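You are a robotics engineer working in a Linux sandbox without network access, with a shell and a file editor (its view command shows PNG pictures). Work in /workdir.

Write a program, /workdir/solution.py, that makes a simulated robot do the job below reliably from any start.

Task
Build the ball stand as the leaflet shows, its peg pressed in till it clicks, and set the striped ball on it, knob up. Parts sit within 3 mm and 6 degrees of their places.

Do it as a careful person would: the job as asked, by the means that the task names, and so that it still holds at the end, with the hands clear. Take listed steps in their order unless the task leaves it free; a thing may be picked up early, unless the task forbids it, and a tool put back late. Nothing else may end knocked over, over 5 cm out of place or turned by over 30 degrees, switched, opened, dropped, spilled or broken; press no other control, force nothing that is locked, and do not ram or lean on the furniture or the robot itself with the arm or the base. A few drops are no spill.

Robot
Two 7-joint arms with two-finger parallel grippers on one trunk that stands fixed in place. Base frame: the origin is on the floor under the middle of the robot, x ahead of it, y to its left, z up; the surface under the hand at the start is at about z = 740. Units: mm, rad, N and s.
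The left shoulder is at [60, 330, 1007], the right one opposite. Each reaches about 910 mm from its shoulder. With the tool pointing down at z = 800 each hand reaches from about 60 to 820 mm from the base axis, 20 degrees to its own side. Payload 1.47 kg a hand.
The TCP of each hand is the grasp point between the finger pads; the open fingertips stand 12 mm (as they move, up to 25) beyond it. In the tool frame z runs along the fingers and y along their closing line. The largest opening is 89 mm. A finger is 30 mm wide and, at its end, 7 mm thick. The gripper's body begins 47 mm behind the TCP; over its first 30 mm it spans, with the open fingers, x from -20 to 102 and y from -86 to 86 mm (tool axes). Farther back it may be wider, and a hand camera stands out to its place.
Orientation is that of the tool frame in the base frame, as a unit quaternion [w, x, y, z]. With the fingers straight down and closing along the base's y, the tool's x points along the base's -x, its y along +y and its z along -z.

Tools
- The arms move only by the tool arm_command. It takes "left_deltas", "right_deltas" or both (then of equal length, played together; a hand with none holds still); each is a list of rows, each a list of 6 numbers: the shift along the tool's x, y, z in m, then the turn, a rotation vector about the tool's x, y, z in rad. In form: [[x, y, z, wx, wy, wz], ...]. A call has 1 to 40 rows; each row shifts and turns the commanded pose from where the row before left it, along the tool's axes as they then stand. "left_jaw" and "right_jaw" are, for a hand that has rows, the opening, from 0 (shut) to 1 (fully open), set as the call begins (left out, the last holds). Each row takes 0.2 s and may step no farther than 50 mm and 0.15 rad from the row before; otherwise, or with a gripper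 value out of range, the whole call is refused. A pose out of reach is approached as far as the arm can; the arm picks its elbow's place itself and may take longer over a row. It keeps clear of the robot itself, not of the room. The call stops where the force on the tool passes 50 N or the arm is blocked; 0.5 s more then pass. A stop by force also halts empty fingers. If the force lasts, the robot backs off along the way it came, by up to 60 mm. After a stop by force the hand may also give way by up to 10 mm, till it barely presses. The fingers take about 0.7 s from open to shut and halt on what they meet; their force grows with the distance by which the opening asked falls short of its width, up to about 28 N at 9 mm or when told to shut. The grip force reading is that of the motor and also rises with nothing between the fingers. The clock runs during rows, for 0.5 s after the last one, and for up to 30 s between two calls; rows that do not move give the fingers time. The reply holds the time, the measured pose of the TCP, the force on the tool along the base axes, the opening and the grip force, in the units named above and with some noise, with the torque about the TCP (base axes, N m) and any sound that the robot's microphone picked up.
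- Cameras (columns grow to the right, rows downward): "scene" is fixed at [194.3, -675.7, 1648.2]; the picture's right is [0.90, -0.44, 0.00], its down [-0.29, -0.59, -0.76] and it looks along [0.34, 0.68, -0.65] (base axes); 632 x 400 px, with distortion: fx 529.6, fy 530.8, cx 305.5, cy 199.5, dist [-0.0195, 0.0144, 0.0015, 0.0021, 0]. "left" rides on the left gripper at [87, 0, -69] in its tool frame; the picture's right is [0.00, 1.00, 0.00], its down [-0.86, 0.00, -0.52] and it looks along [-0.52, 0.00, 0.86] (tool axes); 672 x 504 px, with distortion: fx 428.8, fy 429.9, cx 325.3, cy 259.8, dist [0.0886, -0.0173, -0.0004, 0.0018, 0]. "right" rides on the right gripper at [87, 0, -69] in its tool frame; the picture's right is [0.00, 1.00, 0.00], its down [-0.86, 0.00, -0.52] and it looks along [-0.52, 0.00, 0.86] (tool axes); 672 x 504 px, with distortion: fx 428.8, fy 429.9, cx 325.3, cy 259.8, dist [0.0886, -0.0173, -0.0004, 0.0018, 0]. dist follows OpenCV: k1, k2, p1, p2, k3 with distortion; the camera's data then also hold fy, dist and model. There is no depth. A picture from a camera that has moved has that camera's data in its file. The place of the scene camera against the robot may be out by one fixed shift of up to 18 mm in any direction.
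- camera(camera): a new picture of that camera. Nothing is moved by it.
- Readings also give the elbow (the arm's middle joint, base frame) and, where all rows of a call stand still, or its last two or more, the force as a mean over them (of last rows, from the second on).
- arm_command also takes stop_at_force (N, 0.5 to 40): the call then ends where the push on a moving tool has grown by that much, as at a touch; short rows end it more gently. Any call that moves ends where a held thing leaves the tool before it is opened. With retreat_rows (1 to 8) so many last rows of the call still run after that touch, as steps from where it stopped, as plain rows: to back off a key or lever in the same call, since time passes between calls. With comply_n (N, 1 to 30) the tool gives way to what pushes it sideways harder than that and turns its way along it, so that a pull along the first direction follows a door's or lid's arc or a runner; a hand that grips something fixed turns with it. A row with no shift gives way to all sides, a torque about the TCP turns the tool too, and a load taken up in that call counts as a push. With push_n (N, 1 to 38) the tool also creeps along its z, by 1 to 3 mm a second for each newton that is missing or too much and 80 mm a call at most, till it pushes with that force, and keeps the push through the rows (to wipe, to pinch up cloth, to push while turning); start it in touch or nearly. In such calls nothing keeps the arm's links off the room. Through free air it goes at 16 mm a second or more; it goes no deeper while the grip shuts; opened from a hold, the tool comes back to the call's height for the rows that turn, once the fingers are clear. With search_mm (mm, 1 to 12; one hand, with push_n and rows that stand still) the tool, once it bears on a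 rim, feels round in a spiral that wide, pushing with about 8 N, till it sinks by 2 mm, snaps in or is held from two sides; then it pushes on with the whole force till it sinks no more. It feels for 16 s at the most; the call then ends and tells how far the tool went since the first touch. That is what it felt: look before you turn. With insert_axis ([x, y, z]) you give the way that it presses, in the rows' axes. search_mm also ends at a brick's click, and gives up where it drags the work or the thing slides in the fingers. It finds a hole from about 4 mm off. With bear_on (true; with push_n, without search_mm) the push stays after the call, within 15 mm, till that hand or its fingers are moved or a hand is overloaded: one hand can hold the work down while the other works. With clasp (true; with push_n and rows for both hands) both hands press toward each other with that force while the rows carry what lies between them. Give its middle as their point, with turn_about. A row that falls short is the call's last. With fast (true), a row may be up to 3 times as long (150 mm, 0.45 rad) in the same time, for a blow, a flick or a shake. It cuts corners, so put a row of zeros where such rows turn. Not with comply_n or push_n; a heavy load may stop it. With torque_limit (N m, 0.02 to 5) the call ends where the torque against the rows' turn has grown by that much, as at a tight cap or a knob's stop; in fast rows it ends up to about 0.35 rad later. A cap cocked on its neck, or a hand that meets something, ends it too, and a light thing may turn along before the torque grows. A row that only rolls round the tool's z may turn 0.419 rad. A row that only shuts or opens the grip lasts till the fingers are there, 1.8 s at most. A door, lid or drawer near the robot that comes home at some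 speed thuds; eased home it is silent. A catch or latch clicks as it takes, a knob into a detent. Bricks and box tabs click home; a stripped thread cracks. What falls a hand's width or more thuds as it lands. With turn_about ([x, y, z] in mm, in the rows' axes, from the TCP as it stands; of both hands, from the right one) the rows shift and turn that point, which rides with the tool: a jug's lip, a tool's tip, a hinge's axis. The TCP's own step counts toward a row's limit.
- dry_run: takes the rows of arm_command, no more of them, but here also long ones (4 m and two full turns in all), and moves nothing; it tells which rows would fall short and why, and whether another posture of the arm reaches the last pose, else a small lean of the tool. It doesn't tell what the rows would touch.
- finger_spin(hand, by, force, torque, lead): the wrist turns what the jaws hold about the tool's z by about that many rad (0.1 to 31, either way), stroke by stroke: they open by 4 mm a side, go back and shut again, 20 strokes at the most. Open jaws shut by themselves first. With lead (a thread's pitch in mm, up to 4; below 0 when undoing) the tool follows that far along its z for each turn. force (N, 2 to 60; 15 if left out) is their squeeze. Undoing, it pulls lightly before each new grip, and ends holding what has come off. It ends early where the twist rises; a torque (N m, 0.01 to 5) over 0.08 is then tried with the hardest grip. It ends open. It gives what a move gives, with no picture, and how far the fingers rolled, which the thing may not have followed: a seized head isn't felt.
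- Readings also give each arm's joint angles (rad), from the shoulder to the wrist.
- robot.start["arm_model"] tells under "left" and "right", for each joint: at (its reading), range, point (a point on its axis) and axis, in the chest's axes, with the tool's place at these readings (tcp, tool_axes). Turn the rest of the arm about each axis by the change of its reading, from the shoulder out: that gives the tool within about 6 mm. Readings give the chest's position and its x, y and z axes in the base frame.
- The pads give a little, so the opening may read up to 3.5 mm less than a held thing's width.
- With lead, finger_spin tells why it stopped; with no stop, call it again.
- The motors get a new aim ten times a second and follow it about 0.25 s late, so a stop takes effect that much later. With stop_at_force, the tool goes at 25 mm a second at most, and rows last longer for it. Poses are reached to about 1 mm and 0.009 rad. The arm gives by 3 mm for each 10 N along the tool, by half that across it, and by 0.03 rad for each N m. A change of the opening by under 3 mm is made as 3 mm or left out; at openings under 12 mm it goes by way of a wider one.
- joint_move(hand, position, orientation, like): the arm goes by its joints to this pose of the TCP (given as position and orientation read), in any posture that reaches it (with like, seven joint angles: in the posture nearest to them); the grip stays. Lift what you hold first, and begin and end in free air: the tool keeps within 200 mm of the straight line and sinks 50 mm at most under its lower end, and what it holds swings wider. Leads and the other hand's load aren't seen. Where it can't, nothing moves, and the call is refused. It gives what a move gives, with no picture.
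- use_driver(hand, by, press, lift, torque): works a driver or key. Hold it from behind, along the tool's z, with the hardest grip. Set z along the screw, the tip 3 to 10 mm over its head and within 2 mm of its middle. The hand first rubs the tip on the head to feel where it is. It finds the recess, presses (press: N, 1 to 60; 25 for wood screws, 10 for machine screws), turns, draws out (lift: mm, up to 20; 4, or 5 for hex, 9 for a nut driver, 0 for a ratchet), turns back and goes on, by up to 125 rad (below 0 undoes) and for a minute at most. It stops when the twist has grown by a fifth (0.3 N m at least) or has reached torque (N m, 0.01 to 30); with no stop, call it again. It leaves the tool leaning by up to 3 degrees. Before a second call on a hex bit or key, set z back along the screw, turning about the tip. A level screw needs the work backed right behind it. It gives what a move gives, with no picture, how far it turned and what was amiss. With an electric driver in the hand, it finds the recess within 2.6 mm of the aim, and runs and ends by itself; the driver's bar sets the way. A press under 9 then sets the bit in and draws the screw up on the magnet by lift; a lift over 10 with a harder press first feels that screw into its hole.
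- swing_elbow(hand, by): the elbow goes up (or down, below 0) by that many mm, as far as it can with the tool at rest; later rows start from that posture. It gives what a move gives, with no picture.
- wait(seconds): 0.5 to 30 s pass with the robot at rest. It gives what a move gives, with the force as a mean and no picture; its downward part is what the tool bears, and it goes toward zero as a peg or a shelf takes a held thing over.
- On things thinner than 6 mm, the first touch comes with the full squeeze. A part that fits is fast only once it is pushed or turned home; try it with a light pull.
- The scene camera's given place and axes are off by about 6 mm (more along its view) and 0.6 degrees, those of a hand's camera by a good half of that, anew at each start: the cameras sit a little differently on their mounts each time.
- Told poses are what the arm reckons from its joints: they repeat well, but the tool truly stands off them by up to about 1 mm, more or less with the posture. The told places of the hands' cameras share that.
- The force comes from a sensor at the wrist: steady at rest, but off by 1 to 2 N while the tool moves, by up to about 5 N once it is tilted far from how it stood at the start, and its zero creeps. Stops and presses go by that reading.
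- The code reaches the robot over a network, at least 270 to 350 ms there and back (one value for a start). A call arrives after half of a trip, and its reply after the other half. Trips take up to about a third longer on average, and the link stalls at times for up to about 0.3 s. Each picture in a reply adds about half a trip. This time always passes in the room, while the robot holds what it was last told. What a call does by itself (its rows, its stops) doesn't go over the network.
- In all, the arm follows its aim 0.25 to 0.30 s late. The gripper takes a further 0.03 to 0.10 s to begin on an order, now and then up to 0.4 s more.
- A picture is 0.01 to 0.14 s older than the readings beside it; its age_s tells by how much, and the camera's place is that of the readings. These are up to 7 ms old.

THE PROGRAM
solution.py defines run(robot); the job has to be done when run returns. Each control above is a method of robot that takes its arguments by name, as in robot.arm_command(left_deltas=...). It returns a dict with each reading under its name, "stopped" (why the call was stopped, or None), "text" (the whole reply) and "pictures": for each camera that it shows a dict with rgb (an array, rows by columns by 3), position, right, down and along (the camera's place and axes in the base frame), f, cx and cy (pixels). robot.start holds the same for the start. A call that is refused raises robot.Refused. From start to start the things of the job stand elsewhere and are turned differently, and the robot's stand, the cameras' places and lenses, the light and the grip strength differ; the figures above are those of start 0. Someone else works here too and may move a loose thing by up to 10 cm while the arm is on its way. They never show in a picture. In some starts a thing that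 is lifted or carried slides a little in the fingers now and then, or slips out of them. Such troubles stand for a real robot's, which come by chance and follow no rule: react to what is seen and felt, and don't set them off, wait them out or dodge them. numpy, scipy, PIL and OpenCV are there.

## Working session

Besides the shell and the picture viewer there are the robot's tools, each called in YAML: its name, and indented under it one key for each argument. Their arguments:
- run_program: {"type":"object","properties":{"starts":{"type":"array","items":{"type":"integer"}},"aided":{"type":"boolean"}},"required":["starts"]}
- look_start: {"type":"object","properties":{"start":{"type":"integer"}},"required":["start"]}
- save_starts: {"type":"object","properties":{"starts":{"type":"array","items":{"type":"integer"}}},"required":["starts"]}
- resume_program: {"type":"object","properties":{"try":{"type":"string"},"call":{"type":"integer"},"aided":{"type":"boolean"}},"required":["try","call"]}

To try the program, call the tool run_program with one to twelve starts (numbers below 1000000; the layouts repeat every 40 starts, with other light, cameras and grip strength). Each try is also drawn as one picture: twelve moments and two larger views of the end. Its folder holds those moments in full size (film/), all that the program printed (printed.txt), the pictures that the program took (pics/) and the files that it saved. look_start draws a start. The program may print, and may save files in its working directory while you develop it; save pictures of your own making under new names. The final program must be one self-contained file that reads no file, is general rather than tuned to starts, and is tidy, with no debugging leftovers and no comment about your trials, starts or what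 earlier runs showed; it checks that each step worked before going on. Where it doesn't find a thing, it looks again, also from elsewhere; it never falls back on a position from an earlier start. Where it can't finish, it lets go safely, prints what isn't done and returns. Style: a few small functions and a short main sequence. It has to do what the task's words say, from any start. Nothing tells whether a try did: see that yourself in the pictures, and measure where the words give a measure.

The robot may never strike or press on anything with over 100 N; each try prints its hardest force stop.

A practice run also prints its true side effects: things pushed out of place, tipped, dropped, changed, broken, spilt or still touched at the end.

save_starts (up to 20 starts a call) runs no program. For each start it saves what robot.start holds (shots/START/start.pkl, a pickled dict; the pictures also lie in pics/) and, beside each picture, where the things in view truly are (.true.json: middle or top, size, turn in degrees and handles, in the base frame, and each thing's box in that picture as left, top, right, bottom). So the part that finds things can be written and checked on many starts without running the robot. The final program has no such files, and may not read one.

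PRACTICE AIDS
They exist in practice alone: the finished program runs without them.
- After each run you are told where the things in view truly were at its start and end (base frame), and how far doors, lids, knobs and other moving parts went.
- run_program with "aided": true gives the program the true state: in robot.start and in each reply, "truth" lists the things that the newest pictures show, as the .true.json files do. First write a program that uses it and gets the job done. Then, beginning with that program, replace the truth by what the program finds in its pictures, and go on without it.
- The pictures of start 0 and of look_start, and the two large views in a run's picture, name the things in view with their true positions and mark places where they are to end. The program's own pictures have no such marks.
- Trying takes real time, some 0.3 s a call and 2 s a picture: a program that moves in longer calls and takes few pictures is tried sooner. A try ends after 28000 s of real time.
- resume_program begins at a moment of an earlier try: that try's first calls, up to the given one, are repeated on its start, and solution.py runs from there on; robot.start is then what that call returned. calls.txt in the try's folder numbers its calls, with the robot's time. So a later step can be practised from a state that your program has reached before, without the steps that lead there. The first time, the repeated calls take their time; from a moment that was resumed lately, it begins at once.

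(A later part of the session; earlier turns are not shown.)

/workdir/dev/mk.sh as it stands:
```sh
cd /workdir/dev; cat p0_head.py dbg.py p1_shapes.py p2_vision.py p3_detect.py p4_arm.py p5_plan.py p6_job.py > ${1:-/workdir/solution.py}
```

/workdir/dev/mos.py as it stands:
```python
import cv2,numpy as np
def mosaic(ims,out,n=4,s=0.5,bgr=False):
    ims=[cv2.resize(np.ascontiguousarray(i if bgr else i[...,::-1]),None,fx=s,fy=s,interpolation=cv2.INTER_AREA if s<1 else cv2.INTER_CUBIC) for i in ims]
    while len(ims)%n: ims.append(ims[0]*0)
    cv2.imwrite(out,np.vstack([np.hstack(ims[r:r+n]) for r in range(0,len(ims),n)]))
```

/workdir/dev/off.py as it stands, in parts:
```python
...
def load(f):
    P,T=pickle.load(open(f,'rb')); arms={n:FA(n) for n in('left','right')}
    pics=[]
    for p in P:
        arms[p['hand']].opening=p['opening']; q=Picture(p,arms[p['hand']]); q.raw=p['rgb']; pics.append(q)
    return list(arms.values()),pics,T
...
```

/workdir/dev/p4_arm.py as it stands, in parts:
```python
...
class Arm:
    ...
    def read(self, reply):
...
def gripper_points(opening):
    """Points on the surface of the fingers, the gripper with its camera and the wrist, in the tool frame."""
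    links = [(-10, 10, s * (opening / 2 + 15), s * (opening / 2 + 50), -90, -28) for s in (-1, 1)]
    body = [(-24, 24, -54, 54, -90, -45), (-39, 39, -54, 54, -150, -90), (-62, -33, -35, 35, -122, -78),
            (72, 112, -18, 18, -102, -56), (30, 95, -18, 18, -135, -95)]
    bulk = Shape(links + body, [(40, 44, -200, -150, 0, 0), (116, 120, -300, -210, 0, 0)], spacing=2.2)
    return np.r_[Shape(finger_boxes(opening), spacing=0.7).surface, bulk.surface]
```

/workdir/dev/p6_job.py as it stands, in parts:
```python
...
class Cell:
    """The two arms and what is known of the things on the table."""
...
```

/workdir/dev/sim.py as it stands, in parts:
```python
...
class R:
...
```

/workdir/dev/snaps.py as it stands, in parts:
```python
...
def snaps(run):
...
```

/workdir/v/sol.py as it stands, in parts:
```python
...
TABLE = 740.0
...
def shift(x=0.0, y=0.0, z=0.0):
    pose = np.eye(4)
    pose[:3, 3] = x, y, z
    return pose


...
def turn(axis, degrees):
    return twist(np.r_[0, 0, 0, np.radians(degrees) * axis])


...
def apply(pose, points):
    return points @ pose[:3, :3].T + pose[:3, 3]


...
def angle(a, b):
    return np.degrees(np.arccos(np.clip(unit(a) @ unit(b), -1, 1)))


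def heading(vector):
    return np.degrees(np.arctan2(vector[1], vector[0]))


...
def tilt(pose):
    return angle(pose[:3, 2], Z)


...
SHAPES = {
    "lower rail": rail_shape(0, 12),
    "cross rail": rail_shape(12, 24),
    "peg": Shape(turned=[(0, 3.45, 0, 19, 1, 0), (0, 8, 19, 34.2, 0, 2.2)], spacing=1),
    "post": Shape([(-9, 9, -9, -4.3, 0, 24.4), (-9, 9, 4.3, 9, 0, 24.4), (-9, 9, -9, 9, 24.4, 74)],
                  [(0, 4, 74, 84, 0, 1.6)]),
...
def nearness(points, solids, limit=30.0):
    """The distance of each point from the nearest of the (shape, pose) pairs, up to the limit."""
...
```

```bash
cd /workdir/runs/013_start13; awk '$1>=224 && $1<=264' log.txt | grep "call" | cut -c1-170; echo; awk '$1>=574 && $1<=586' log.txt | grep "call" | cut -c1-170; grep -E "THING (lower|cross|peg)" log.txt | cut -c1-150 | head -18; grep -E "SEAT|RESULT|TROUBLE|MOVE|dry" log.txt | awk '$1>600' | cut -c1-170
```

```text
 225   call r 251.3 [425.2 -24.5 809.4] err [-0.1 -0.4  0.8  0.2 -0.1  0.1] F [-0.5, -0.5, -0.9] open 15.6 27.7   
 226   call r 252.6 [425.3 -24.5 806.5] err [-0.5 -0.5  0.3  0.2 -0.1  0.1] F [-0.2, -0.3, -0.8] open 15.6 27.6   
 227   call r 253.9 [425.5 -24.7 802.7] err [ 0.3 -0.  -0.   0.  -0.  -0. ] F [-0.6, -0.4, -0.8] open 15.6 27.7   
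 228   call r 255.1 [425.5 -24.2 801.7] err [-2.1 -0.4 -1.9 -0.1 -0.2 -0.1] F [-2.2, -1.3, 4.4] open 15.6 28.1   
 229   call r 256.4 [425.6 -24.2 801.5] err [-0.5 -0.1 -0.7 -0.1 -0.2 -0.1] F [-3.7, -1.6, 8.3] open 15.6 28.4   
 230   call r 257.7 [424.8 -24.8 800.1] err [2.6 1.  3.2 0.2 0.4 0.1] F [-0.3, -0.5, -1.0] open 15.6 27.2   
 231   call r 259.0 [425.1 -25.3 811.1] err [ 0.   0.1 -0.8  0.5  0.4  0.2] F [-0.5, -0.4, -0.7] open 15.6 28.1   
 233   call r 260.3 [425.4 -25.2 814.4] err [-0.3 -0.1 -0.4  0.6  0.3  0.3] F [-0.6, -0.2, -1.0] open 15.6 27.9 15  
 235   call r 262.6 [426.1 -24.9 809.9] err [-0.1 -0.5 -0.  -0.4  0.2 -0. ] F [-0.7, -0.4, -1.1] open 15.6 27.8   
 236   call r 263.9 [426.2 -25.  806.7] err [-0.2 -0.5 -0.3 -0.4  0.2 -0. ] F [-0.6, -0.2, -0.6] open 15.6 27.8   
 237   call r 265.1 [426.1 -25.  803.1] err [-0.1  0.1  0.   0.   0.  -0. ] F [-0.4, -0.3, -0.7] open 15.6 28.0   
 238   call r 266.4 [426.6 -25.4 798.9] err [ 0.9 -0.1  0.1  0.   0.  -0. ] F [-0.6, -0.4, 0.0] open 15.6 27.3   
 239   call r 267.9 [426.5 -25.2 797. ] err [-1.6 -0.1 -1.6  0.1 -0.1 -0. ] F [-1.5, -0.9, 3.6] open 15.6 27.4   
 240   call r 269.2 [426.6 -25.4 793.7] err [ 1.1  0.1  0.9 -0.1  0.1  0.1] F [-1.2, -0.6, 1.7] open 15.6 28.5   
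 241   call r 270.5 [426.7 -25.2 793. ] err [-1.7 -0.2 -2.  -0.  -0.  -0.1] F [-2.9, -1.8, 7.4] open 15.6 27.9   
 243   call r 271.8 [426.8 -25.2 793. ] err [-0.4 -0.1 -0.6  0.  -0.  -0. ] F [-3.2, -2.1, 8.9] open 15.6 27.5   
 244   call r 273.3 [426.7 -25.1 793.1] err [ 1.7  0.   2.2 -0.1  0.2 -0. ] F [-1.4, -0.5, 2.4] open 15.6 28.4   
 246   call r 275.3 [426.6 -25.1 792.2] err [ 0.5  0.1  0.7 -0.1  0.2 -0. ] F [-0.6, -0.4, -0.9] open 32.5 0.1   
 246   call r 277.0 [461.5 -61.5 853.3] err [ 0.1  0.8  0.8  0.   0.  -0. ] F [-0.5, -0.2, -0.9] open 32.5 0.0   
 250   call r 282.1 [ 430.  -480.5 1029.9] err [ 0.   0.5  0.1  0.1 -0.2  0.1] F [-0.1, 0.0, -0.3] open 88.7 0.1   
 254   call l 289.4 [409.2 -10.1 861.1] err [-0.9  1.9  3.1  0.  -0.5  0.2] F [0.1, 0.6, 0.4] open 0.0 20.1   
 257   call l 292.4 [411.2 -11.8 834. ] err [-0.7 -0.1 -0.1 -0.1 -0.4  0.2] F [-0.1, 0.3, -0.1] open 0.0 20.2 15  
 258   call l 294.0 [411.3 -11.9 821.9] err [-0.6 -0.2  0.  -0.1 -0.4  0.2] F [-0.3, 0.2, 0.2] open 0.0 20.0 15  
 259   call l 295.7 [411.6 -11.9 812.2] err [-0.2 -0.3  0.1 -0.  -0.   0. ] F [0.0, 0.1, 0.5] open 0.0 20.9   
 260   call l 297.3 [413.2 -13.9 809.1] err [ 0.9 -2.4 -6.6  0.4 -0.  -0. ] F [-1.8, 1.8, 11.9] open 0.0 20.4   
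 261   call l 298.6 [413.4 -14.  808.9] err [-0.  -0.2 -2.9  0.1  0.1 -0. ] F [-2.1, 2.8, 16.5] open 0.0 20.5   
 262   call l 300.1 [412.3 -12.6 809. ] err [-0.6  1.7  7.4 -0.3 -0.   0. ] F [-1.1, 0.4, 4.0] open 0.0 20.1   
 263   call l 301.5 [411.9 -11.9 867.3] err [-0.4  0.7  1.7  0.  -0.  -0. ] F [-0.1, 0.5, 0.2] open 0.0 20.3   

 576   call l 759.3 [412.8 -11.6 833.3] err [-0.2  0.2  0.7 -0.1  0.2 -0.1] F [0.2, -0.3, 0.0] open 0.0 22.9 15  
 577   call l 760.8 [413.1 -11.5 821.9] err [-0.6 -0.1  0.1  0.   0.3 -0.1] F [0.0, 0.2, 0.1] open 0.0 23.0 15  
 578   call l 762.6 [413.3 -11.7 812.4] err [ 0.1 -0.3 -0.1 -0.1 -0.1 -0. ] F [0.0, 0.1, -0.1] open 0.0 22.8   
 580   call l 764.3 [414.3 -12.8 807.7] err [ 0.5 -1.4 -4.8  0.4  0.1  0. ] F [-1.2, 1.6, 8.6] open 0.0 22.4   
 581   call l 765.7 [414.2 -13.2 803.4] err [ 0.4 -0.1 -0.4 -0.  -0.   0. ] F [-1.1, 1.9, 10.1] open 0.0 21.7   ['heard: snap']
 583   call l 767.3 [414.3 -13.2 803.2] err [-0.  -0.1 -4.1 -0.   0.   0.1] F [-4.7, 4.3, 19.5] open 0.0 22.5   
 585   call l 768.8 [413.8 -12.5 803.7] err [-0.4  0.8  7.  -0.1 -0.1 -0. ] F [-0.5, -0.3, 3.9] open 0.0 21.4   
 586   call l 770.3 [412.7 -11.7 861.2] err [-0.2  1.4  2.5 -0.2  0.  -0.1] F [-0.1, -0.1, -0.2] open 0.0 22.6   
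 115 THING lower rail [688.95  25.15 740.  ] yaw 40.1 tilt 0.0 new | vs truth [-1.   0.1  0. ] yaw 0.1 tilt 0.0/0.0
 115 THING cross rail [433.31 239.35 740.  ] yaw 124.5 tilt 0.0 new | vs truth [-0.7  0.3  0. ] yaw 0.5 tilt 0.0/0.0
 115 THING peg [498.97 124.85 748.  ] yaw 139.3 tilt 90.0 new | vs truth [-0.6  0.1  0. ] yaw 3.3 tilt 90.0/91.0
 326 THING lower rail [410.59 -11.45 739.62] yaw -135.8 tilt 0.3  | vs truth [-1.4  0.5 -0.4] yaw 0.2 tilt 0.3/0.0
 326 THING cross rail [411.59 -11.26 739.97] yaw 134.2 tilt 0.4  | vs truth [-0.5  0.7 -0. ] yaw 0.2 tilt 0.4/0.0
 326 THING peg [411.39 -11.06 749.96] yaw 134.4 tilt 0.4  | vs truth [-0.7  0.9 -0.9] yaw 1.4 tilt 0.4/1.0
 407 THING lower rail [410.68 -11.57 739.06] yaw -135.8 tilt 0.3  | vs truth [-1.4  0.4 -0.9] yaw 0.2 tilt 0.3/0.0
 407 THING cross rail [411.55 -11.62 739.42] yaw 134.3 tilt 0.4  | vs truth [-0.5  0.3 -0.6] yaw 0.3 tilt 0.4/0.0
 407 THING peg [411.33 -11.29 748.98] yaw 134.3 tilt 0.4  | vs truth [-0.8  0.7 -0.9] yaw 1.3 tilt 0.4/1.0
 484 THING lower rail [410.87 -11.91 738.9 ] yaw -135.8 tilt 0.3  | vs truth [-1.2  0.  -1.1] yaw 0.2 tilt 0.3/0.0
 484 THING cross rail [411.66 -11.75 739.26] yaw 134.3 tilt 0.4  | vs truth [-0.4  0.2 -0.7] yaw 0.3 tilt 0.4/0.0
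 484 THING peg [411.48 -11.55 748.73] yaw 134.3 tilt 0.4  | vs truth [-0.6  0.4 -0.2] yaw 1.3 tilt 0.4/0.0
 563 THING lower rail [411.28 -12.06 738.93] yaw -135.8 tilt 0.3  | vs truth [-0.8 -0.1 -1.1] yaw 0.2 tilt 0.3/0.0
 563 THING cross rail [411.91 -12.1  740.87] yaw 134.3 tilt 0.6  | vs truth [-1.   0.9  0.9] yaw 0.3 tilt 0.6/0.0
 563 THING peg [411.86 -11.82 748.52] yaw 134.3 tilt 0.4  | vs truth [-0.3  0.1 -0.4] yaw 1.3 tilt 0.4/0.0
 774 THING lower rail [415.51 -10.95 739.95] yaw -133.3 tilt 0.8  | vs truth [-0.5 -0.1 -0. ] yaw -0.3 tilt 0.8/0.0
 774 THING cross rail [415.45 -11.07 739.76] yaw 135.7 tilt 0.6  | vs truth [-0.4 -0.  -0.2] yaw -0.3 tilt 0.6/0.0
 774 THING peg [415.61 -11.   744.75] yaw 135.9 tilt 0.6  | vs truth [-1.2  0.1 -0.2] yaw 0.9 tilt 0.6/0.0
 616 SEAT post 0 24.39 [  0.15  -0.25 -22.89  -0.24  -0.17  -0.33]
 631 SEAT post 1 2.61 [ 0.29 -0.12 -2.71  0.42 -0.11  0.02]
 646 SEAT post 2 2.6 [ 0.19 -0.54 -2.6  -0.09  0.3   0.25]
 654 SEAT post 3 24.16 [ -0.51  -0.07 -24.06  -0.07   0.31   0.01]
 668 SEAT post 4 2.35 [-0.01  0.5  -2.35  0.31 -0.19 -0.21]
 683 SEAT post 5 2.62 [ 0.1  -1.03 -2.62  0.23  0.05 -0.08]
 684 TROUBLE the post does not go into its place
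 694 TROUBLE the post does not go into its place
 774 MOVE post left final cost 0.0 [604. 140. 740.] tilt 0 lean 0 -> [378. -50. 739.] tilt 1 lean 1
 832 SEAT post 0 0.72 [-0.45 -0.21 -0.72  0.3   0.27 -0.07]
 839 RESULT post 0.74 [ 0.47 -0.34 -0.16  0.   -0.    0.16] | vs truth [-1.3  0.2 -0.2] yaw 0.2 tilt 0.4/0.0
 845 MOVE post left final cost 1.5 [703. 161. 740.] tilt 0 lean 0 -> [452.  28. 740.] tilt 1 lean 1
 900 SEAT post 0 1.33 [-0.25  0.56 -1.44 -0.41 -0.28 -0.23]
 905 RESULT post 0.82 [ 1.75  0.42 -0.09 -0.01 -0.   -0.94] | vs truth [-0.   1.6  1.8] yaw -0.6 tilt 0.3/0.0
 909 MOVE post left final cost 0.0 [557. 160. 740.] tilt 0 lean 0 -> [377.  26. 740.] tilt 1 lean 1
 946 SEAT post 0 1.44 [-0.53 -0.05 -1.34 -0.32 -0.2  -0.2 ]
 951 RESULT post 0.8 [ 0.16 -0.76 -0.4  -0.01 -0.03  1.8 ] | vs truth [-0.9  0.1  0. ] yaw 2.0 tilt 1.0/0.0
 955 MOVE post left final cost 0.0 [612. 263. 740.] tilt 0 lean 0 -> [454. -49. 738.] tilt 1 lean 1
 991 SEAT post 0 22.33 [ -0.45   0.15 -21.02   0.35   0.35  -0.21]
1024 SEAT post 1 0.31 [-0.83  0.38 -0.59 -0.19  0.24 -0.18]
1030 RESULT post 0.8 [-0.19 -0.96 -0.    0.   -0.01  1.08] | vs truth [-1.5  0.3 -1.4] yaw 1.2 tilt 0.7/0.0
1037 MOVE top ring right final cost 8.7 [ 835. -219.  740.] tilt 0 lean 20 -> [414. -11. 813.] tilt 0 lean 20
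1092 SEAT top ring 0 10.16 [ 4.07 -0.37 -9.54  0.14 -0.04  0.15]
1110 SEAT top ring 1 10.08 [ 3.95  0.15 -9.6   0.02 -0.13 -0.09]
1132 SEAT top ring 2 9.72 [ 4.44  0.2  -9.36 -0.01 -0.25 -0.2 ]
1153 SEAT top ring 3 9.49 [ 3.42  0.09 -8.96  0.36  0.46  0.1 ]
1172 SEAT top ring 4 9.73 [ 3.82  0.71 -9.06  0.16  0.07 -0.02]
1191 SEAT top ring 5 9.62 [ 3.73 -1.04 -8.77  0.29  0.03  0.18]
1194 TROUBLE the top ring does not go into its place
1209 TROUBLE the top ring does not go into its place
1334 MOVE top ring right final cost 9.7 [ 834. -221.  740.] tilt 0 lean 20 -> [415. -11. 814.] tilt 0 lean 20
1409 SEAT top ring 0 8.88 [ 3.67 -0.17 -8.43  0.26 -0.07  0.11]
1426 SEAT top ring 1 9.63 [ 3.38 -0.36 -9.23  0.25 -0.21  0.25]
1442 SEAT top ring 2 9.72 [ 3.75  0.23 -9.31  0.54 -0.13 -0.03]
1459 SEAT top ring 3 9.9 [ 2.34 -0.37 -9.79  0.09 -0.16 -0.01]
1484 SEAT top ring 4 9.15 [ 3.62  0.4  -8.63  0.09  0.54  0.03]
1505 SEAT top ring 5 9.81 [ 3.46 -0.22 -9.07  0.15 -0.12  0.21]
1507 TROUBLE the top ring does not go into its place
1523 TROUBLE the top ring does not go into its place
1644 MOVE top ring right final cost 9.7 [ 835. -219.  741.] tilt 1 lean 20 -> [416. -11. 814.] tilt 0 lean 20
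1706 SEAT top ring 0 9.34 [ 2.99 -0.4  -8.96  0.03  0.15 -0.08]
1731 SEAT top ring 1 9.22 [ 3.42 -0.09 -8.78  0.17  0.03  0.07]
1749 SEAT top ring 2 9.7 [ 4.2  -0.27 -8.89  0.28  0.08  0.35]
1769 SEAT top ring 3 8.69 [ 3.03 -0.65 -8.56  0.13 -0.1  -0.08]
1794 SEAT top ring 4 9.48 [ 3.88  0.68 -8.56 -0.04 -0.06 -0.05]
1815 SEAT top ring 5 9.17 [ 3.56 -0.96 -8.78 -0.15 -0.02  0.3 ]
1817 TROUBLE the top ring does not go into its place
1833 TROUBLE the top ring does not go into its place
1945 MOVE top ring right final cost 9.8 [ 837. -218.  741.] tilt 1 lean 21 -> [416. -10. 815.] tilt 0 lean 20
2026 SEAT top ring 0 -0.98 [-0.13 -0.15  1.   -0.19  0.43  0.17]
2033 RESULT top ring 0.93 [ 0.1  -0.29 -0.36  0.    0.   -0.15] | vs truth [-0.2  0.7 -0.4] yaw -0.2 tilt 0.4/0.0
2043 TROUBLE no way found to bring the ball to its place
2147 TROUBLE no way found to bring the post to its place
```

```bash
cd /workdir/runs/013_start13; awk '$1>=1030 && $1<=1112' log.txt | grep -vE "call" | cut -c1-200; awk '$1>=1945' log.txt | grep -vE "call|picture" | cut -c1-200 | tail -52
```

```text
1030 track ['lower rail', 'cross rail', 'peg', 'post', 'post', 'post', 'post'] 0.78 [ 0.49 -0.53  0.01  0.    0.01 -0.41] | vs truth [-1.5  1.1 -1.5] yaw 0.5 tilt 0.8/0.0
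1030 adopt post 0.8 0.78 3.9 [ 2.92  0.5   2.09  0.5  -1.26 -1.03]
1030 RESULT post 0.8 [-0.19 -0.96 -0.    0.   -0.01  1.08] | vs truth [-1.5  0.3 -1.4] yaw 1.2 tilt 0.7/0.0
1037 MOVE top ring right final cost 8.7 [ 835. -219.  740.] tilt 0 lean 20 -> [414. -11. 813.] tilt 0 lean 20
1044 picture 160
1044 track ['top ring'] 0.93 [ 0.09  0.02 -0.    0.    0.   -0.02] | vs truth [-0.5  1.2 -0. ] yaw 0.0 tilt 0.0/0.0
1051 picture 161
1051 track ['top ring'] 0.73 [ 0.08 -0.    0.   -0.   -0.   -0.15] | vs truth [-0.5  1.3  0. ] yaw -0.1 tilt 0.0/0.0
1056 picture 162
1056 track ['top ring'] 0.54 [-1.98 -2.51 -0.   -0.01  0.   -1.87] | vs truth [-0.5  0.2  0.2] yaw 1.2 tilt 0.2/0.0
1056 hold [ 0.66 -0.39  1.01 -0.64  0.02  1.76]
1068 picture 163
1068 adopt top ring 0.45 0.87 1.71 [-0.1  -0.72 -0.18  0.37 -0.24 -0.78]
1068 held 0.87 | vs truth [-0.6  0.7  0. ] yaw 0.0 tilt 0.8/1.0
1069 track ['lower rail', 'cross rail', 'peg', 'post', 'post', 'post', 'post'] 0.78 [-0.66  0.52 -0.06 -0.   -0.    0.15] | vs truth [-0.6  1.3 -1.6] yaw 0.7 tilt 0.8/0.0
1069 track ['post', 'post', 'post', 'post'] 0.81 [ 0.08  0.17  0.   -0.   -0.    0.12] | vs truth [-1.2  0.5 -1.4] yaw 0.9 tilt 0.4/0.0
1075 picture 164
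1076 adopt top ring 0.89 0.89 0.33 [ 0.06  0.05 -0.08  0.16 -0.1   0.07]
1076 held 0.89 | vs truth [-0.4  0.8 -0.2] yaw 0.1 tilt 0.3/1.0
1076 track ['lower rail', 'cross rail', 'peg', 'post', 'post', 'post', 'post'] 0.72 [-0.02 -0.11  0.19  0.    0.   -0.34] | vs truth [-0.7  1.4 -1.4] yaw 0.3 tilt 0.8/0.0
1076 track ['post', 'post', 'post', 'post'] 0.61 [-2.04  2.89  0.01 -0.01 -0.02  2.85] | vs truth [ 2.   0.3 -1.2] yaw 3.5 tilt 0.4/0.0
1092 SEAT top ring 0 10.16 [ 4.07 -0.37 -9.54  0.14 -0.04  0.15]
1098 picture 165
1098 adopt top ring 0.77 0.88 0.64 [ 0.21  0.18 -0.01 -0.06  0.02  0.3 ]
1098 held 0.88 | vs truth [-0.  -0.1 -0.4] yaw 0.3 tilt 0.3/0.0
1099 track ['lower rail', 'cross rail', 'peg', 'post', 'post', 'post', 'post'] 0.69 [-0.19  0.29  0.15  0.01  0.01 -0.62] | vs truth [-0.4  1.3 -1.3] yaw -0.3 tilt 0.8/0.0
1099 track ['post', 'post', 'post', 'post'] 0.52 [-0.01  1.03  0.01 -0.   -0.    0.66] | vs truth [ 2.7 -0.1 -1.1] yaw 3.5 tilt 0.4/0.0
1110 SEAT top ring 1 10.08 [ 3.95  0.15 -9.6   0.02 -0.13 -0.09]
1945 THING ball [ 827.6  -406.03  788.58] yaw 1.5 tilt 127.1  | vs truth [ 0.6  1.6 -0.3] yaw 20.5 tilt 127.1/124.0
1945 THING top ring [ 836.53 -218.21  740.8 ] yaw 125.4 tilt 0.6  | vs truth [-0.5  0.7  0.8] yaw 0.4 tilt 0.6/0.0
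1945 THING lower rail [415.92 -10.1  739.71] yaw -133.8 tilt 0.8  | vs truth [-1.1  0.7 -0.3] yaw 0.2 tilt 0.8/0.0
1945 THING cross rail [415.91 -10.28 741.24] yaw 135.8 tilt 0.6  | vs truth [-1.   0.7  1.2] yaw -0.2 tilt 0.6/0.0
1945 THING block [ 524.33 -154.66  740.02] yaw 0.1 tilt 0.0  | vs truth [-0.7  0.3  0. ] yaw 0.1 tilt 0.0/0.0
1945 THING cork ring [ 574.68 -314.65  740.04] yaw 4.1 tilt 0.0  | vs truth [-0.3  0.4  0. ] yaw 4.1 tilt 0.0/0.0
1945 THING post [379.18 -48.73 739.92] yaw -132.0 tilt 0.4  | vs truth [-0.8  1.  -0.1] yaw 2.0 tilt 0.4/0.0
1945 THING post [452.76  29.22 741.11] yaw 45.3 tilt 0.4  | vs truth [-0.9  0.3  1.1] yaw -0.7 tilt 0.4/0.0
1945 THING post [376.41  26.81 741.12] yaw -43.5 tilt 1.0  | vs truth [-0.9  0.   1.1] yaw 0.5 tilt 1.0/0.0
1945 THING peg [416.    -9.96 744.51] yaw 134.0 tilt 0.6  | vs truth [-0.8  1.1 -0.4] yaw -1.0 tilt 0.6/0.0
1945 THING post [454.6  -47.94 740.  ] yaw -43.3 tilt 0.0 new | vs truth [-0.4  0.1  0. ] yaw 0.7 tilt 0.0/0.0
1945 MOVE top ring right final cost 9.8 [ 837. -218.  741.] tilt 1 lean 21 -> [416. -10. 815.] tilt 0 lean 20
1968 track ['top ring'] 0.81 [-0.08 -0.38 -0.    0.    0.   -0.03] | vs truth [-0.3  0.4  0.8] yaw 0.4 tilt 0.6/0.0
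1975 track ['top ring'] 0.83 [ 0.12 -0.13 -0.01 -0.   -0.   -0.29] | vs truth [-0.2  0.4  0.8] yaw 0.1 tilt 0.6/0.0
1980 track ['top ring'] 0.76 [ 1.91  1.86 -0.03  0.02  0.01  1.92] | vs truth [-0.5  0.2  0.9] yaw -0.7 tilt 0.6/0.0
1980 hold [ 1.07  0.05  0.72  0.68 -0.18 -1.8 ]
1994 adopt top ring 0.66 0.87 1.93 [ 0.11 -0.54 -0.91 -0.57  0.63  0.23]
1994 held 0.87 | vs truth [-1.   0.9  0. ] yaw 0.3 tilt 0.8/1.0
1995 track ['lower rail', 'cross rail', 'peg', 'post', 'post', 'post', 'post'] 0.83 [-0.13  0.08  0.25  0.    0.   -0.09] | vs truth [-0.9  0.8 -0. ] yaw 0.1 tilt 0.8/0.0
1995 track ['post', 'post', 'post', 'post'] 0.86 [ 0.11 -0.02  0.    0.    0.   -0.04] | vs truth [-0.8  1.   0.2] yaw 1.9 tilt 0.4/0.0
2003 adopt top ring 0.85 0.85 0.19 [-0.04 -0.05 -0.03 -0.03  0.11 -0.03]
2003 held 0.85 | vs truth [-0.3  0.8  0.3] yaw -0.1 tilt 0.4/0.0
2004 track ['lower rail', 'cross rail', 'peg', 'post', 'post', 'post', 'post'] 0.76 [-0.34  0.03 -0.01 -0.   -0.    0.18] | vs truth [-0.7  1.  -0. ] yaw 0.2 tilt 0.8/0.0
2004 track ['post', 'post', 'post', 'post'] 0.75 [-0.03  0.05  0.    0.    0.   -0.12] | vs truth [-0.3  1.1  0.2] yaw 2.0 tilt 0.4/0.0
2026 SEAT top ring 0 -0.98 [-0.13 -0.15  1.   -0.19  0.43  0.17]
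2032 track ['lower rail', 'cross rail', 'peg', 'post', 'post', 'post', 'post', 'top ring'] 0.82 [ 0.12  0.07 -0.36  0.    0.   -0.18] | vs truth [-0.7 -0.1 -0.4] yaw 0.1 tilt 0.8/0.0
2033 adopt top ring 0.93 0.94 0.88 [ 0.01  0.02  0.07  0.23  0.63 -0.08]
2033 RESULT top ring 0.93 [ 0.1  -0.29 -0.36  0.    0.   -0.15] | vs truth [-0.2  0.7 -0.4] yaw -0.2 tilt 0.4/0.0
2043 TROUBLE no way found to bring the ball to its place
2138 adopt top ring 0.88 0.88 0.63 [-0.03  0.04  0.04  0.31  0.39 -0.07]
2140 adopt lower rail 0.84 0.85 1.65 [ 0.1   0.15  0.78  0.3  -0.6   0.07]
2142 adopt cross rail 0.86 0.86 0.36 [ 0.   -0.16 -0.19 -0.51  0.03 -0.02]
2142 adopt block 0.95 0.95 0.51 [ 0.14  0.06  0.28  0.07 -0.41  0.02]
2143 adopt cork ring 0.93 0.93 0.46 [-0.01  0.11  0.29  0.22  0.09 -0.  ]
2144 adopt post 0.69 0.72 3.33 [-1.11  1.43  1.44  0.96  1.88  5.69]
2145 adopt post 0.74 0.76 0.37 [-0.03  0.13  0.27  0.23  0.06  0.15]
2146 adopt post 0.77 0.8 3.87 [-2.28  1.35  0.35  0.97  1.7  -5.54]
2146 adopt peg 0.57 0.56 1.02 [ 0.29  0.1  -0.94  0.12 -0.46 -0.  ]
2147 adopt post 0.77 0.76 1.75 [-0.65  0.21  1.09 -0.03  1.3   0.88]
2147 THING leaflet [797.11 211.06 740.  ] yaw -1.1 tilt 27.0  | vs truth [-29.    0.7  -0.9] yaw -0.1 tilt 27.0/0.0
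2147 THING ball [ 827.7  -405.97  788.43] yaw 11.1 tilt 124.7  | vs truth [3.3 1.9 0.1] yaw 30.1 tilt 124.7/124.0
2147 THING top ring [416.48 -10.57 813.56] yaw -44.2 tilt 0.4  | vs truth [-0.6  0.4 -0.4] yaw -0.2 tilt 0.4/0.0
2147 THING lower rail [415.94 -10.03 739.6 ] yaw -134.0 tilt 0.8  | vs truth [-1.  -0.2 -0.4] yaw 0.0 tilt 0.8/0.0
2147 THING cross rail [416.01 -10.18 741.12] yaw 136.0 tilt 0.6  | vs truth [-0.9  0.8  1.1] yaw -0.0 tilt 0.6/0.0
2147 THING block [ 524.41 -154.67  740.03] yaw 0.0 tilt 0.0  | vs truth [-0.6  0.3  0. ] yaw 0.0 tilt 0.0/0.0
2147 THING cork ring [ 574.67 -314.57  740.05] yaw 4.1 tilt 0.0  | vs truth [-0.3  0.4  0. ] yaw 4.1 tilt 0.0/0.0
2147 THING post [380.34 -46.62 739.8 ] yaw -133.9 tilt 0.4  | vs truth [ 0.4  2.1 -0.2] yaw 0.1 tilt 0.4/0.0
2147 THING post [453.29  28.4  741.  ] yaw 46.1 tilt 0.4  | vs truth [-1.4 -0.5  1. ] yaw 0.1 tilt 0.4/0.0
2147 THING post [376.14  26.78 741.  ] yaw -40.3 tilt 1.0  | vs truth [-1.2  0.   1. ] yaw 3.7 tilt 1.0/0.0
2147 THING peg [416.08 -10.02 744.39] yaw 133.9 tilt 0.6  | vs truth [-0.8  0.  -0.5] yaw -1.1 tilt 0.6/0.0
2147 THING post [454.47 -47.74 739.88] yaw -44.6 tilt 0.0  | vs truth [-0.5  0.3 -0.1] yaw -0.6 tilt 0.0/0.0
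2147 TROUBLE no way found to bring the post to its place
```

```bash
cd /workdir/dev; cat > t6.py <<'EOF'
import json,cv2,numpy as np,sys
from mos import mosaic
ims=[]
for s in (13,14,31,33,9,34,35,18):
    for c in ['scene','right']:
        for x in json.load(open(f'/workdir/shots/{s}/pics/000_{c}.true.json'))['things']:
            if x['name']=='striped ball':
                im=cv2.imread(f'/workdir/shots/{s}/pics/000_{c}.png'); l,t,r,b=x['box']; u,v=(l+r)//2,(t+b)//2
                im=cv2.copyMakeBorder(im,200,200,200,200,0)[v+100:v+300,u+100:u+300].copy()
                cv2.putText(im,f'{s} {c}',(3,15),0,0.5,(0,255,255),1); ims.append(im); print(s,c,x['centre'],x['yaw'],x['tilt'])
mosaic(ims,'/workdir/v/a.png',6,1.4,True)
EOF
python t6.py
```

```text
13 scene [828.0, -418.0, 781.0] 161.0 124
13 right [828.0, -418.0, 781.0] 161.0 124
14 scene [728.0, -366.0, 781.0] -26.0 124
14 right [728.0, -366.0, 781.0] -26.0 124
31 scene [677.0, -320.0, 781.0] -137.0 124
31 right [677.0, -320.0, 781.0] -137.0 124
33 scene [737.0, -297.0, 781.0] 104.0 124
33 right [737.0, -297.0, 781.0] 104.0 124
9 scene [645.0, -191.0, 783.0] -33.0 111
9 right [645.0, -191.0, 783.0] -33.0 111
34 scene [580.0, -121.0, 785.0] -153.0 103
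34 right [580.0, -121.0, 785.0] -153.0 103
35 scene [586.0, -123.0, 785.0] -81.0 103
35 right [586.0, -123.0, 785.0] -81.0 103
18 scene [869.0, -48.0, 801.0] 112.0 0
18 right [869.0, -48.0, 801.0] 112.0 0
```

View /workdir/v/a.png

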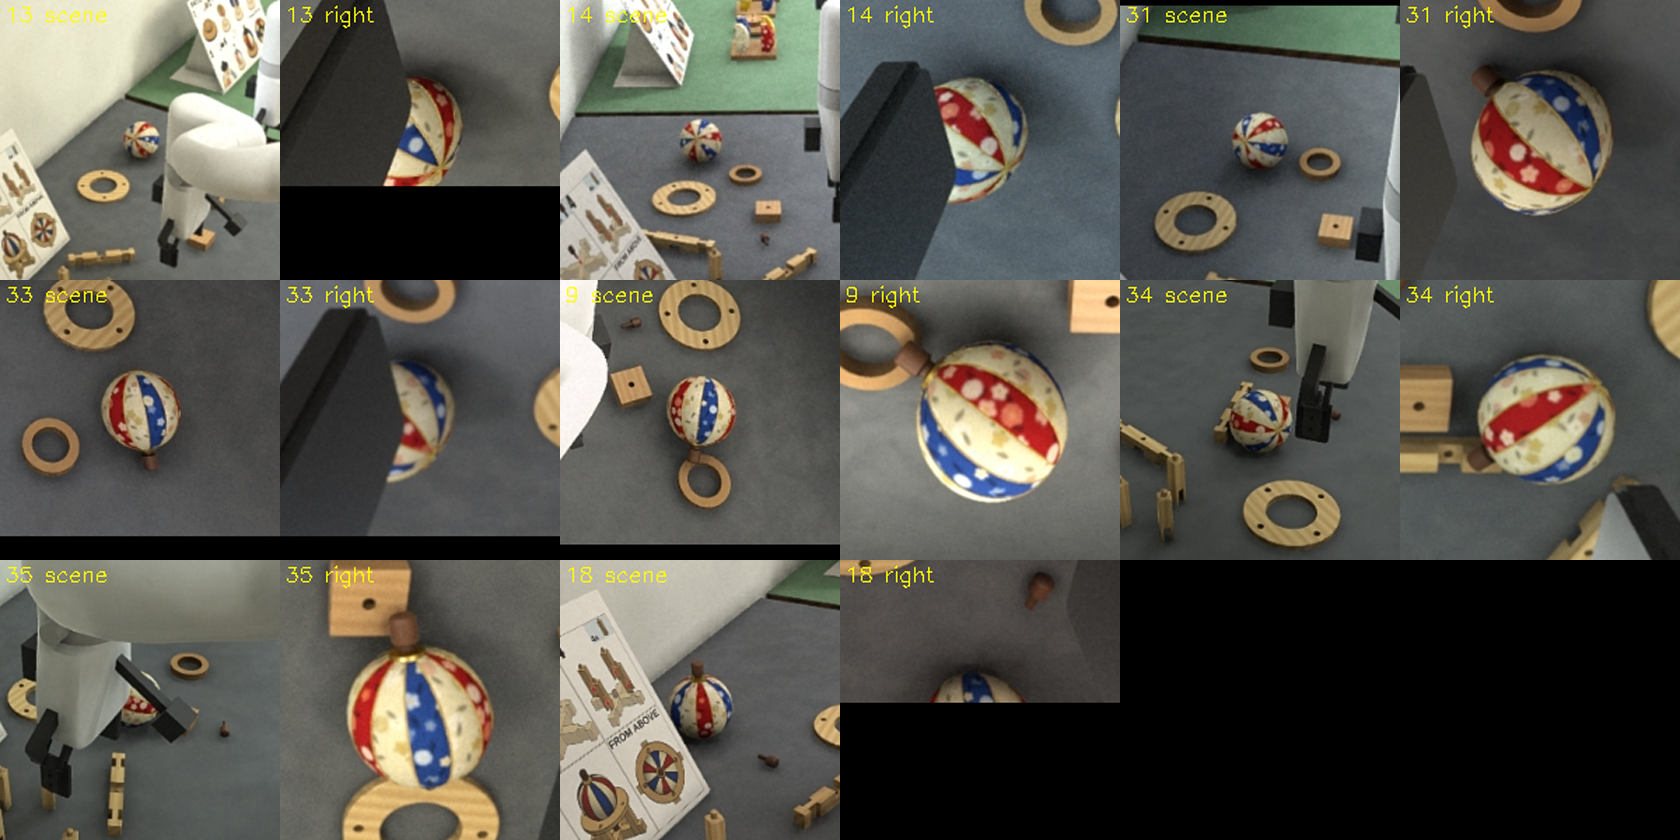

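```bash
cd /workdir/dev; cat > t7.py <<'EOF'
import sys
__name__='x'
exec(open('/workdir/dev/sim.py').read())
last=None
with open('/workdir/runs/013_start13/snaps.pkl','rb') as f:
    while True:
        try: i,d=pickle.load(f); last=d
        except EOFError: break
pose=[p for k,p in last['things'] if k=='ball'][0]; print(pose[:3,3],heading(pose[:3,2]),tilt(pose))
pickle.dump(last['things'],open('/workdir/v/things13.pkl','wb'))
cell=Cell(R(13)); arm=cell.arms[1]
res=[]
for slack in (16,8,4):
  pts=gripper_points(round(17.6+slack)); best=[]
  for zp in (63,60):
    for spin in range(0,360,4):
      for pitch in range(0,360,5):
        T0=pose@turn(Z,spin)@shift(z=zp)@turn(Y,pitch)
        if T0[2,2]>-0.45: continue
        for side in (0,-9,9,-12,12):
          for depth in (10,7,4,1.5):
            T=T0@shift(side,0,depth-25)
            along=T[:3,2]; w=T[:3,3]-247*along-arm.shoulder; dp=w@along; st=np.hypot(dp,np.linalg.norm(w-dp*along)-76)
            if st>670: continue
            best.append((st,spin,pitch,side,depth,zp,T))
  best.sort(key=lambda b:-b[0]); out={}
  for st,spin,pitch,side,depth,zp,T in best:
    q=apply(T,pts); low=q[:,2].min()-TABLE
    if low<-3: continue
    gap=nearness(q,[(SHAPES['ball'],pose)],5).min()
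    if gap<1: continue
    for lim in (-3,-1,1):
        if low>lim: out[lim]=(round(st),spin,pitch,side,depth,zp,round(low,1),round(gap,1),round(180-tilt(T)),round(90-angle(T[:3,1],Z)))
  print(slack,out)
EOF
python t7.py
```

```text
[ 827.7  -405.97  788.43] -73.8546597232851 124.72177823031275
16 {-3: (593, 120, 305, 12, 1.5, 60, np.float64(-1.7), np.float64(1.2), 32, -31), -1: (603, 116, 305, 12, 1.5, 60, np.float64(-0.1), np.float64(1.2), 28, -28), 1: (615, 112, 305, 12, 1.5, 60, np.float64(1.5), np.float64(1.2), 25, -25)}
8 {-3: (594, 120, 305, 12, 1.5, 63, np.float64(-1.7), np.float64(2.0), 32, -31), -1: (605, 116, 305, 12, 1.5, 63, np.float64(-0.3), np.float64(2.0), 28, -28), 1: (616, 112, 305, 12, 1.5, 63, np.float64(1.1), np.float64(2.0), 25, -25)}
4 {-3: (584, 124, 305, 12, 1.5, 63, np.float64(-2.0), np.float64(1.4), 35, -34), -1: (594, 120, 305, 12, 1.5, 63, np.float64(-0.7), np.float64(1.4), 32, -31), 1: (616, 112, 305, 12, 1.5, 63, np.float64(1.9), np.float64(1.4), 25, -25)}
```

```bash
cd /workdir/dev; cat > t7.py <<'EOF'
import sys
__name__='x'
exec(open('/workdir/dev/sim.py').read())
pose=[p for k,p in pickle.load(open('/workdir/v/things13.pkl','rb')) if k=='ball'][0]
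cell=Cell(R(13)); arm=cell.arms[1]
for slack in (16,10):
  pts=gripper_points(round(17.6+slack)); shut=gripper_points(18)
  for side in (0,6,9):
   for depth in (10,7,4):
    best=[]
    for zp in (63,60):
     for spin in range(0,360,4):
      for pitch in range(0,360,5):
       for sg in (1,-1):
        T=pose@turn(Z,spin)@shift(z=zp)@turn(Y,pitch)@shift(sg*side,0,depth-25)
        if T[2,2]>-0.45: continue
        along=T[:3,2]; w=T[:3,3]-247*along-arm.shoulder; dp=w@along; st=np.hypot(dp,np.linalg.norm(w-dp*along)-76)
        if st<690 and abs(T[2,1])<0.6: best.append((st,spin,pitch,zp,T))
    best.sort(key=lambda b:b[0])
    for st,spin,pitch,zp,T in best:
        q=apply(T,pts); low=q[:,2].min()-TABLE
        if low<0.8 or nearness(q,[(SHAPES['ball'],pose)],5).min()<1: continue
        print(slack,side,depth,'stretch',round(st),'pitch',pitch,'z',zp,'lean',round(180-tilt(T)),'roll',round(90-angle(T[:3,1],Z)),'shutgap %.1f'%nearness(apply(T,shut),[(SHAPES['sphere'],pose)],9).min()); break
EOF
python t7.py; grep -B3 -A12 "hold vs plan \[ 0.29" ../runs/011_start3/log.txt | grep call | cut -c1-140
```

```text
16 9 4 stretch 660 pitch 300 z 60 lean 17 roll -15 shutgap -1.3
10 9 4 stretch 675 pitch 300 z 63 lean 13 roll -12 shutgap 1.0
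 627   call r 496.3 [ 411.2 -236.9  866.4] err [ 0.4 -0.2 -0.1 -0.1 -0.   0.1] F [0.2, 0.1, 0.5] open 18.0 27.9   
 632   call r 498.2 [ 411.6 -236.9  896.5] err [ 0.3  0.1 -0.1  0.   0.  -0. ] F [0.1, 0.0, -0.4] open 18.0 28.1   
 638   call r 501.8 [408.5  -8.8 974.1] err [ 0.2 -0.3 -0.   0.1 -0.2  0. ] F [0.3, -0.1, -0.2] open 18.0 27.8   
 644   call r 503.9 [409.   -9.7 956.2] err [ 0.8 -0.2 -0.2  0.3 -0.  -0. ] F [0.1, 0.0, -0.2] open 18.0 27.8   
 646   call r 505.2 [408.1  -9.8 951.9] err [ 0.2  0.4  0.1  0.1  0.  -0. ] F [0.0, -0.1, -0.1] open 18.0 28.0   
```

```bash
cd /workdir/runs; grep -h "SEAT cross" 011_start3/log.txt | cut -c60-400; grep -B4 "SEAT post" 011_start3/log.txt | grep call | cut -c1-150 | head -16; grep -A5 "1056 hold" 013_start13/log.txt | cut -c1-150;  awk '$1>=955 && $1<=992' 013_start13/log.txt | grep call | tail -7 | cut -c1-150
```

```text
.18] stopped in row 2 (left hand): the force on the tool changed by as much as was asked; the commanded pose now lies on the row's line, as far along as the tool got
 351   call l 312.8 [448.2  30.1 844.2] err [-0.1  0.4  0.2 -0.1  0.1  0.3] F [-0.6, -0.4, -0.3] open 18.0 27.6   
 353   call l 314.1 [447.3  30.9 841.5] err [-0.1 -0.8 -0.1 -0.1  0.1  0.3] F [-0.8, -0.2, -0.3] open 18.0 28.5   
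 356   call l 315.4 [447.9  30.7 837. ] err [ 0.1 -0.1 -0.6 -0.  -0.   0.3] F [-1.5, -1.1, 1.5] open 18.0 27.8 4  
 359   call l 317.6 [447.8  30.9 815.1] err [ 0.2 -0.4 -1.7 -0.1  0.1  0.3] F [-0.5, -0.7, 0.3] open 18.0 28.0 4 stopped in row 2 (left hand): touch 
 407   call l 352.6 [370.7 -46.3 844.6] err [-0.3  0.2 -0.5 -0.   0.2  0.1] F [-0.5, -0.5, 0.0] open 18.0 28.2   
 409   call l 354.0 [371.  -46.8 841.8] err [-0.2 -0.3 -0.7 -0.   0.2  0.1] F [-0.4, -0.6, 0.0] open 18.0 27.7   
 411   call l 355.3 [371.6 -46.3 836.9] err [-0.9 -0.4 -0.8 -0.2  0.   0.1] F [0.0, 0.4, 2.4] open 18.0 28.3 4  
 414   call l 356.6 [370.6 -46.9 836.6] err [  0.2  -0.  -23.5  -0.2   0.1   0.1] F [-0.2, -0.5, 0.5] open 18.0 27.9 4 stopped in row 1 (left hand): t
 465   call l 392.6 [371.3  29.4 844.5] err [-0.1 -0.7 -0.2 -0.   0.1  0.4] F [-0.3, -0.4, -0.2] open 18.0 28.2   
 467   call l 393.9 [371.   28.6 841.3] err [0.2 0.1 0.  0.1 0.1 0.4] F [-0.5, -0.7, -0.1] open 18.0 27.7   
 470   call l 395.4 [370.6  29.  837.7] err [-0.3  0.1 -1.4 -0.   0.1  0.4] F [-0.3, -0.8, -0.1] open 18.0 27.4 4 stopped in row 2 (left hand): touch 
 521   call l 429.8 [447.1 -46.9 844. ] err [-0.2 -0.2  0.2 -0.1  0.1 -0. ] F [-0.3, -0.8, -0.3] open 18.0 28.2   
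 523   call l 431.1 [446.4 -47.4 841.1] err [-0.4  0.6  0.1 -0.1  0.1 -0. ] F [-0.5, -0.5, -0.3] open 18.0 27.4   
 526   call l 432.5 [447.1 -47.1 837.3] err [-0.1 -0.  -1.1 -0.1  0.1 -0. ] F [-0.6, -0.4, -0.3] open 18.0 28.5 4 stopped in row 2 (left hand): touch 
1056 hold [ 0.66 -0.39  1.01 -0.64  0.02  1.76]
1058   call r 1249.9 [ 827.  -268.7  800. ] err [ 0.1  0.5  0.6 -0.1 -0.1 -0. ] F [0.0, 0.0, -0.8] open 32.8 27.4   
1066   call r 1254.2 [415.3 -61.4 899.4] err [ 0.7  0.1 -0.3 -0.1 -0.3  0.2] F [-0.5, 0.2, -0.2] open 32.8 27.4   
1068 picture 163
1068 adopt top ring 0.45 0.87 1.71 [-0.1  -0.72 -0.18  0.37 -0.24 -0.78]
1068 held 0.87 | vs truth [-0.6  0.7  0. ] yaw 0.0 tilt 0.8/1.0
 984   call l 1191.1 [457.4 -50.6 844.3] err [ 0.9 -1.   0.1  0.3  0.3 -0.2] F [0.0, 0.0, 0.1] open 18.0 27.8   
 985   call l 1192.4 [456.2 -51.2 841.4] err [ 0.4  0.3 -0.4  0.3  0.3 -0.2] F [0.3, -0.1, -0.1] open 18.0 27.8   
 986   call l 1193.7 [456.3 -51.1 837.9] err [ 0.  -0.1 -0.1 -0.  -0.   0. ] F [0.4, 0.4, 0.0] open 18.0 28.4   
 988   call l 1194.9 [456.4 -51.3 837. ] err [ 0.2  0.1 -2.6 -0.1  0.   0. ] F [-0.6, 1.2, 4.3] open 18.0 27.9   
 990   call l 1196.2 [456.5 -51.5 836.8] err [ 0.2  0.1 -0.7  0.1 -0.1 -0. ] F [-1.3, 1.9, 5.4] open 18.0 27.7   
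 991   call l 1197.5 [456.  -50.6 835.5] err [-0.9 -0.3  4.   0.   0.1 -0. ] F [0.1, 0.3, 0.3] open 18.0 27.7   
 992   call l 1198.7 [456.2 -51.1 845.5] err [ 0.5  0.2 -0.3  0.   0.  -0. ] F [0.3, -0.2, -0.1] open 18.0 27.3   
```

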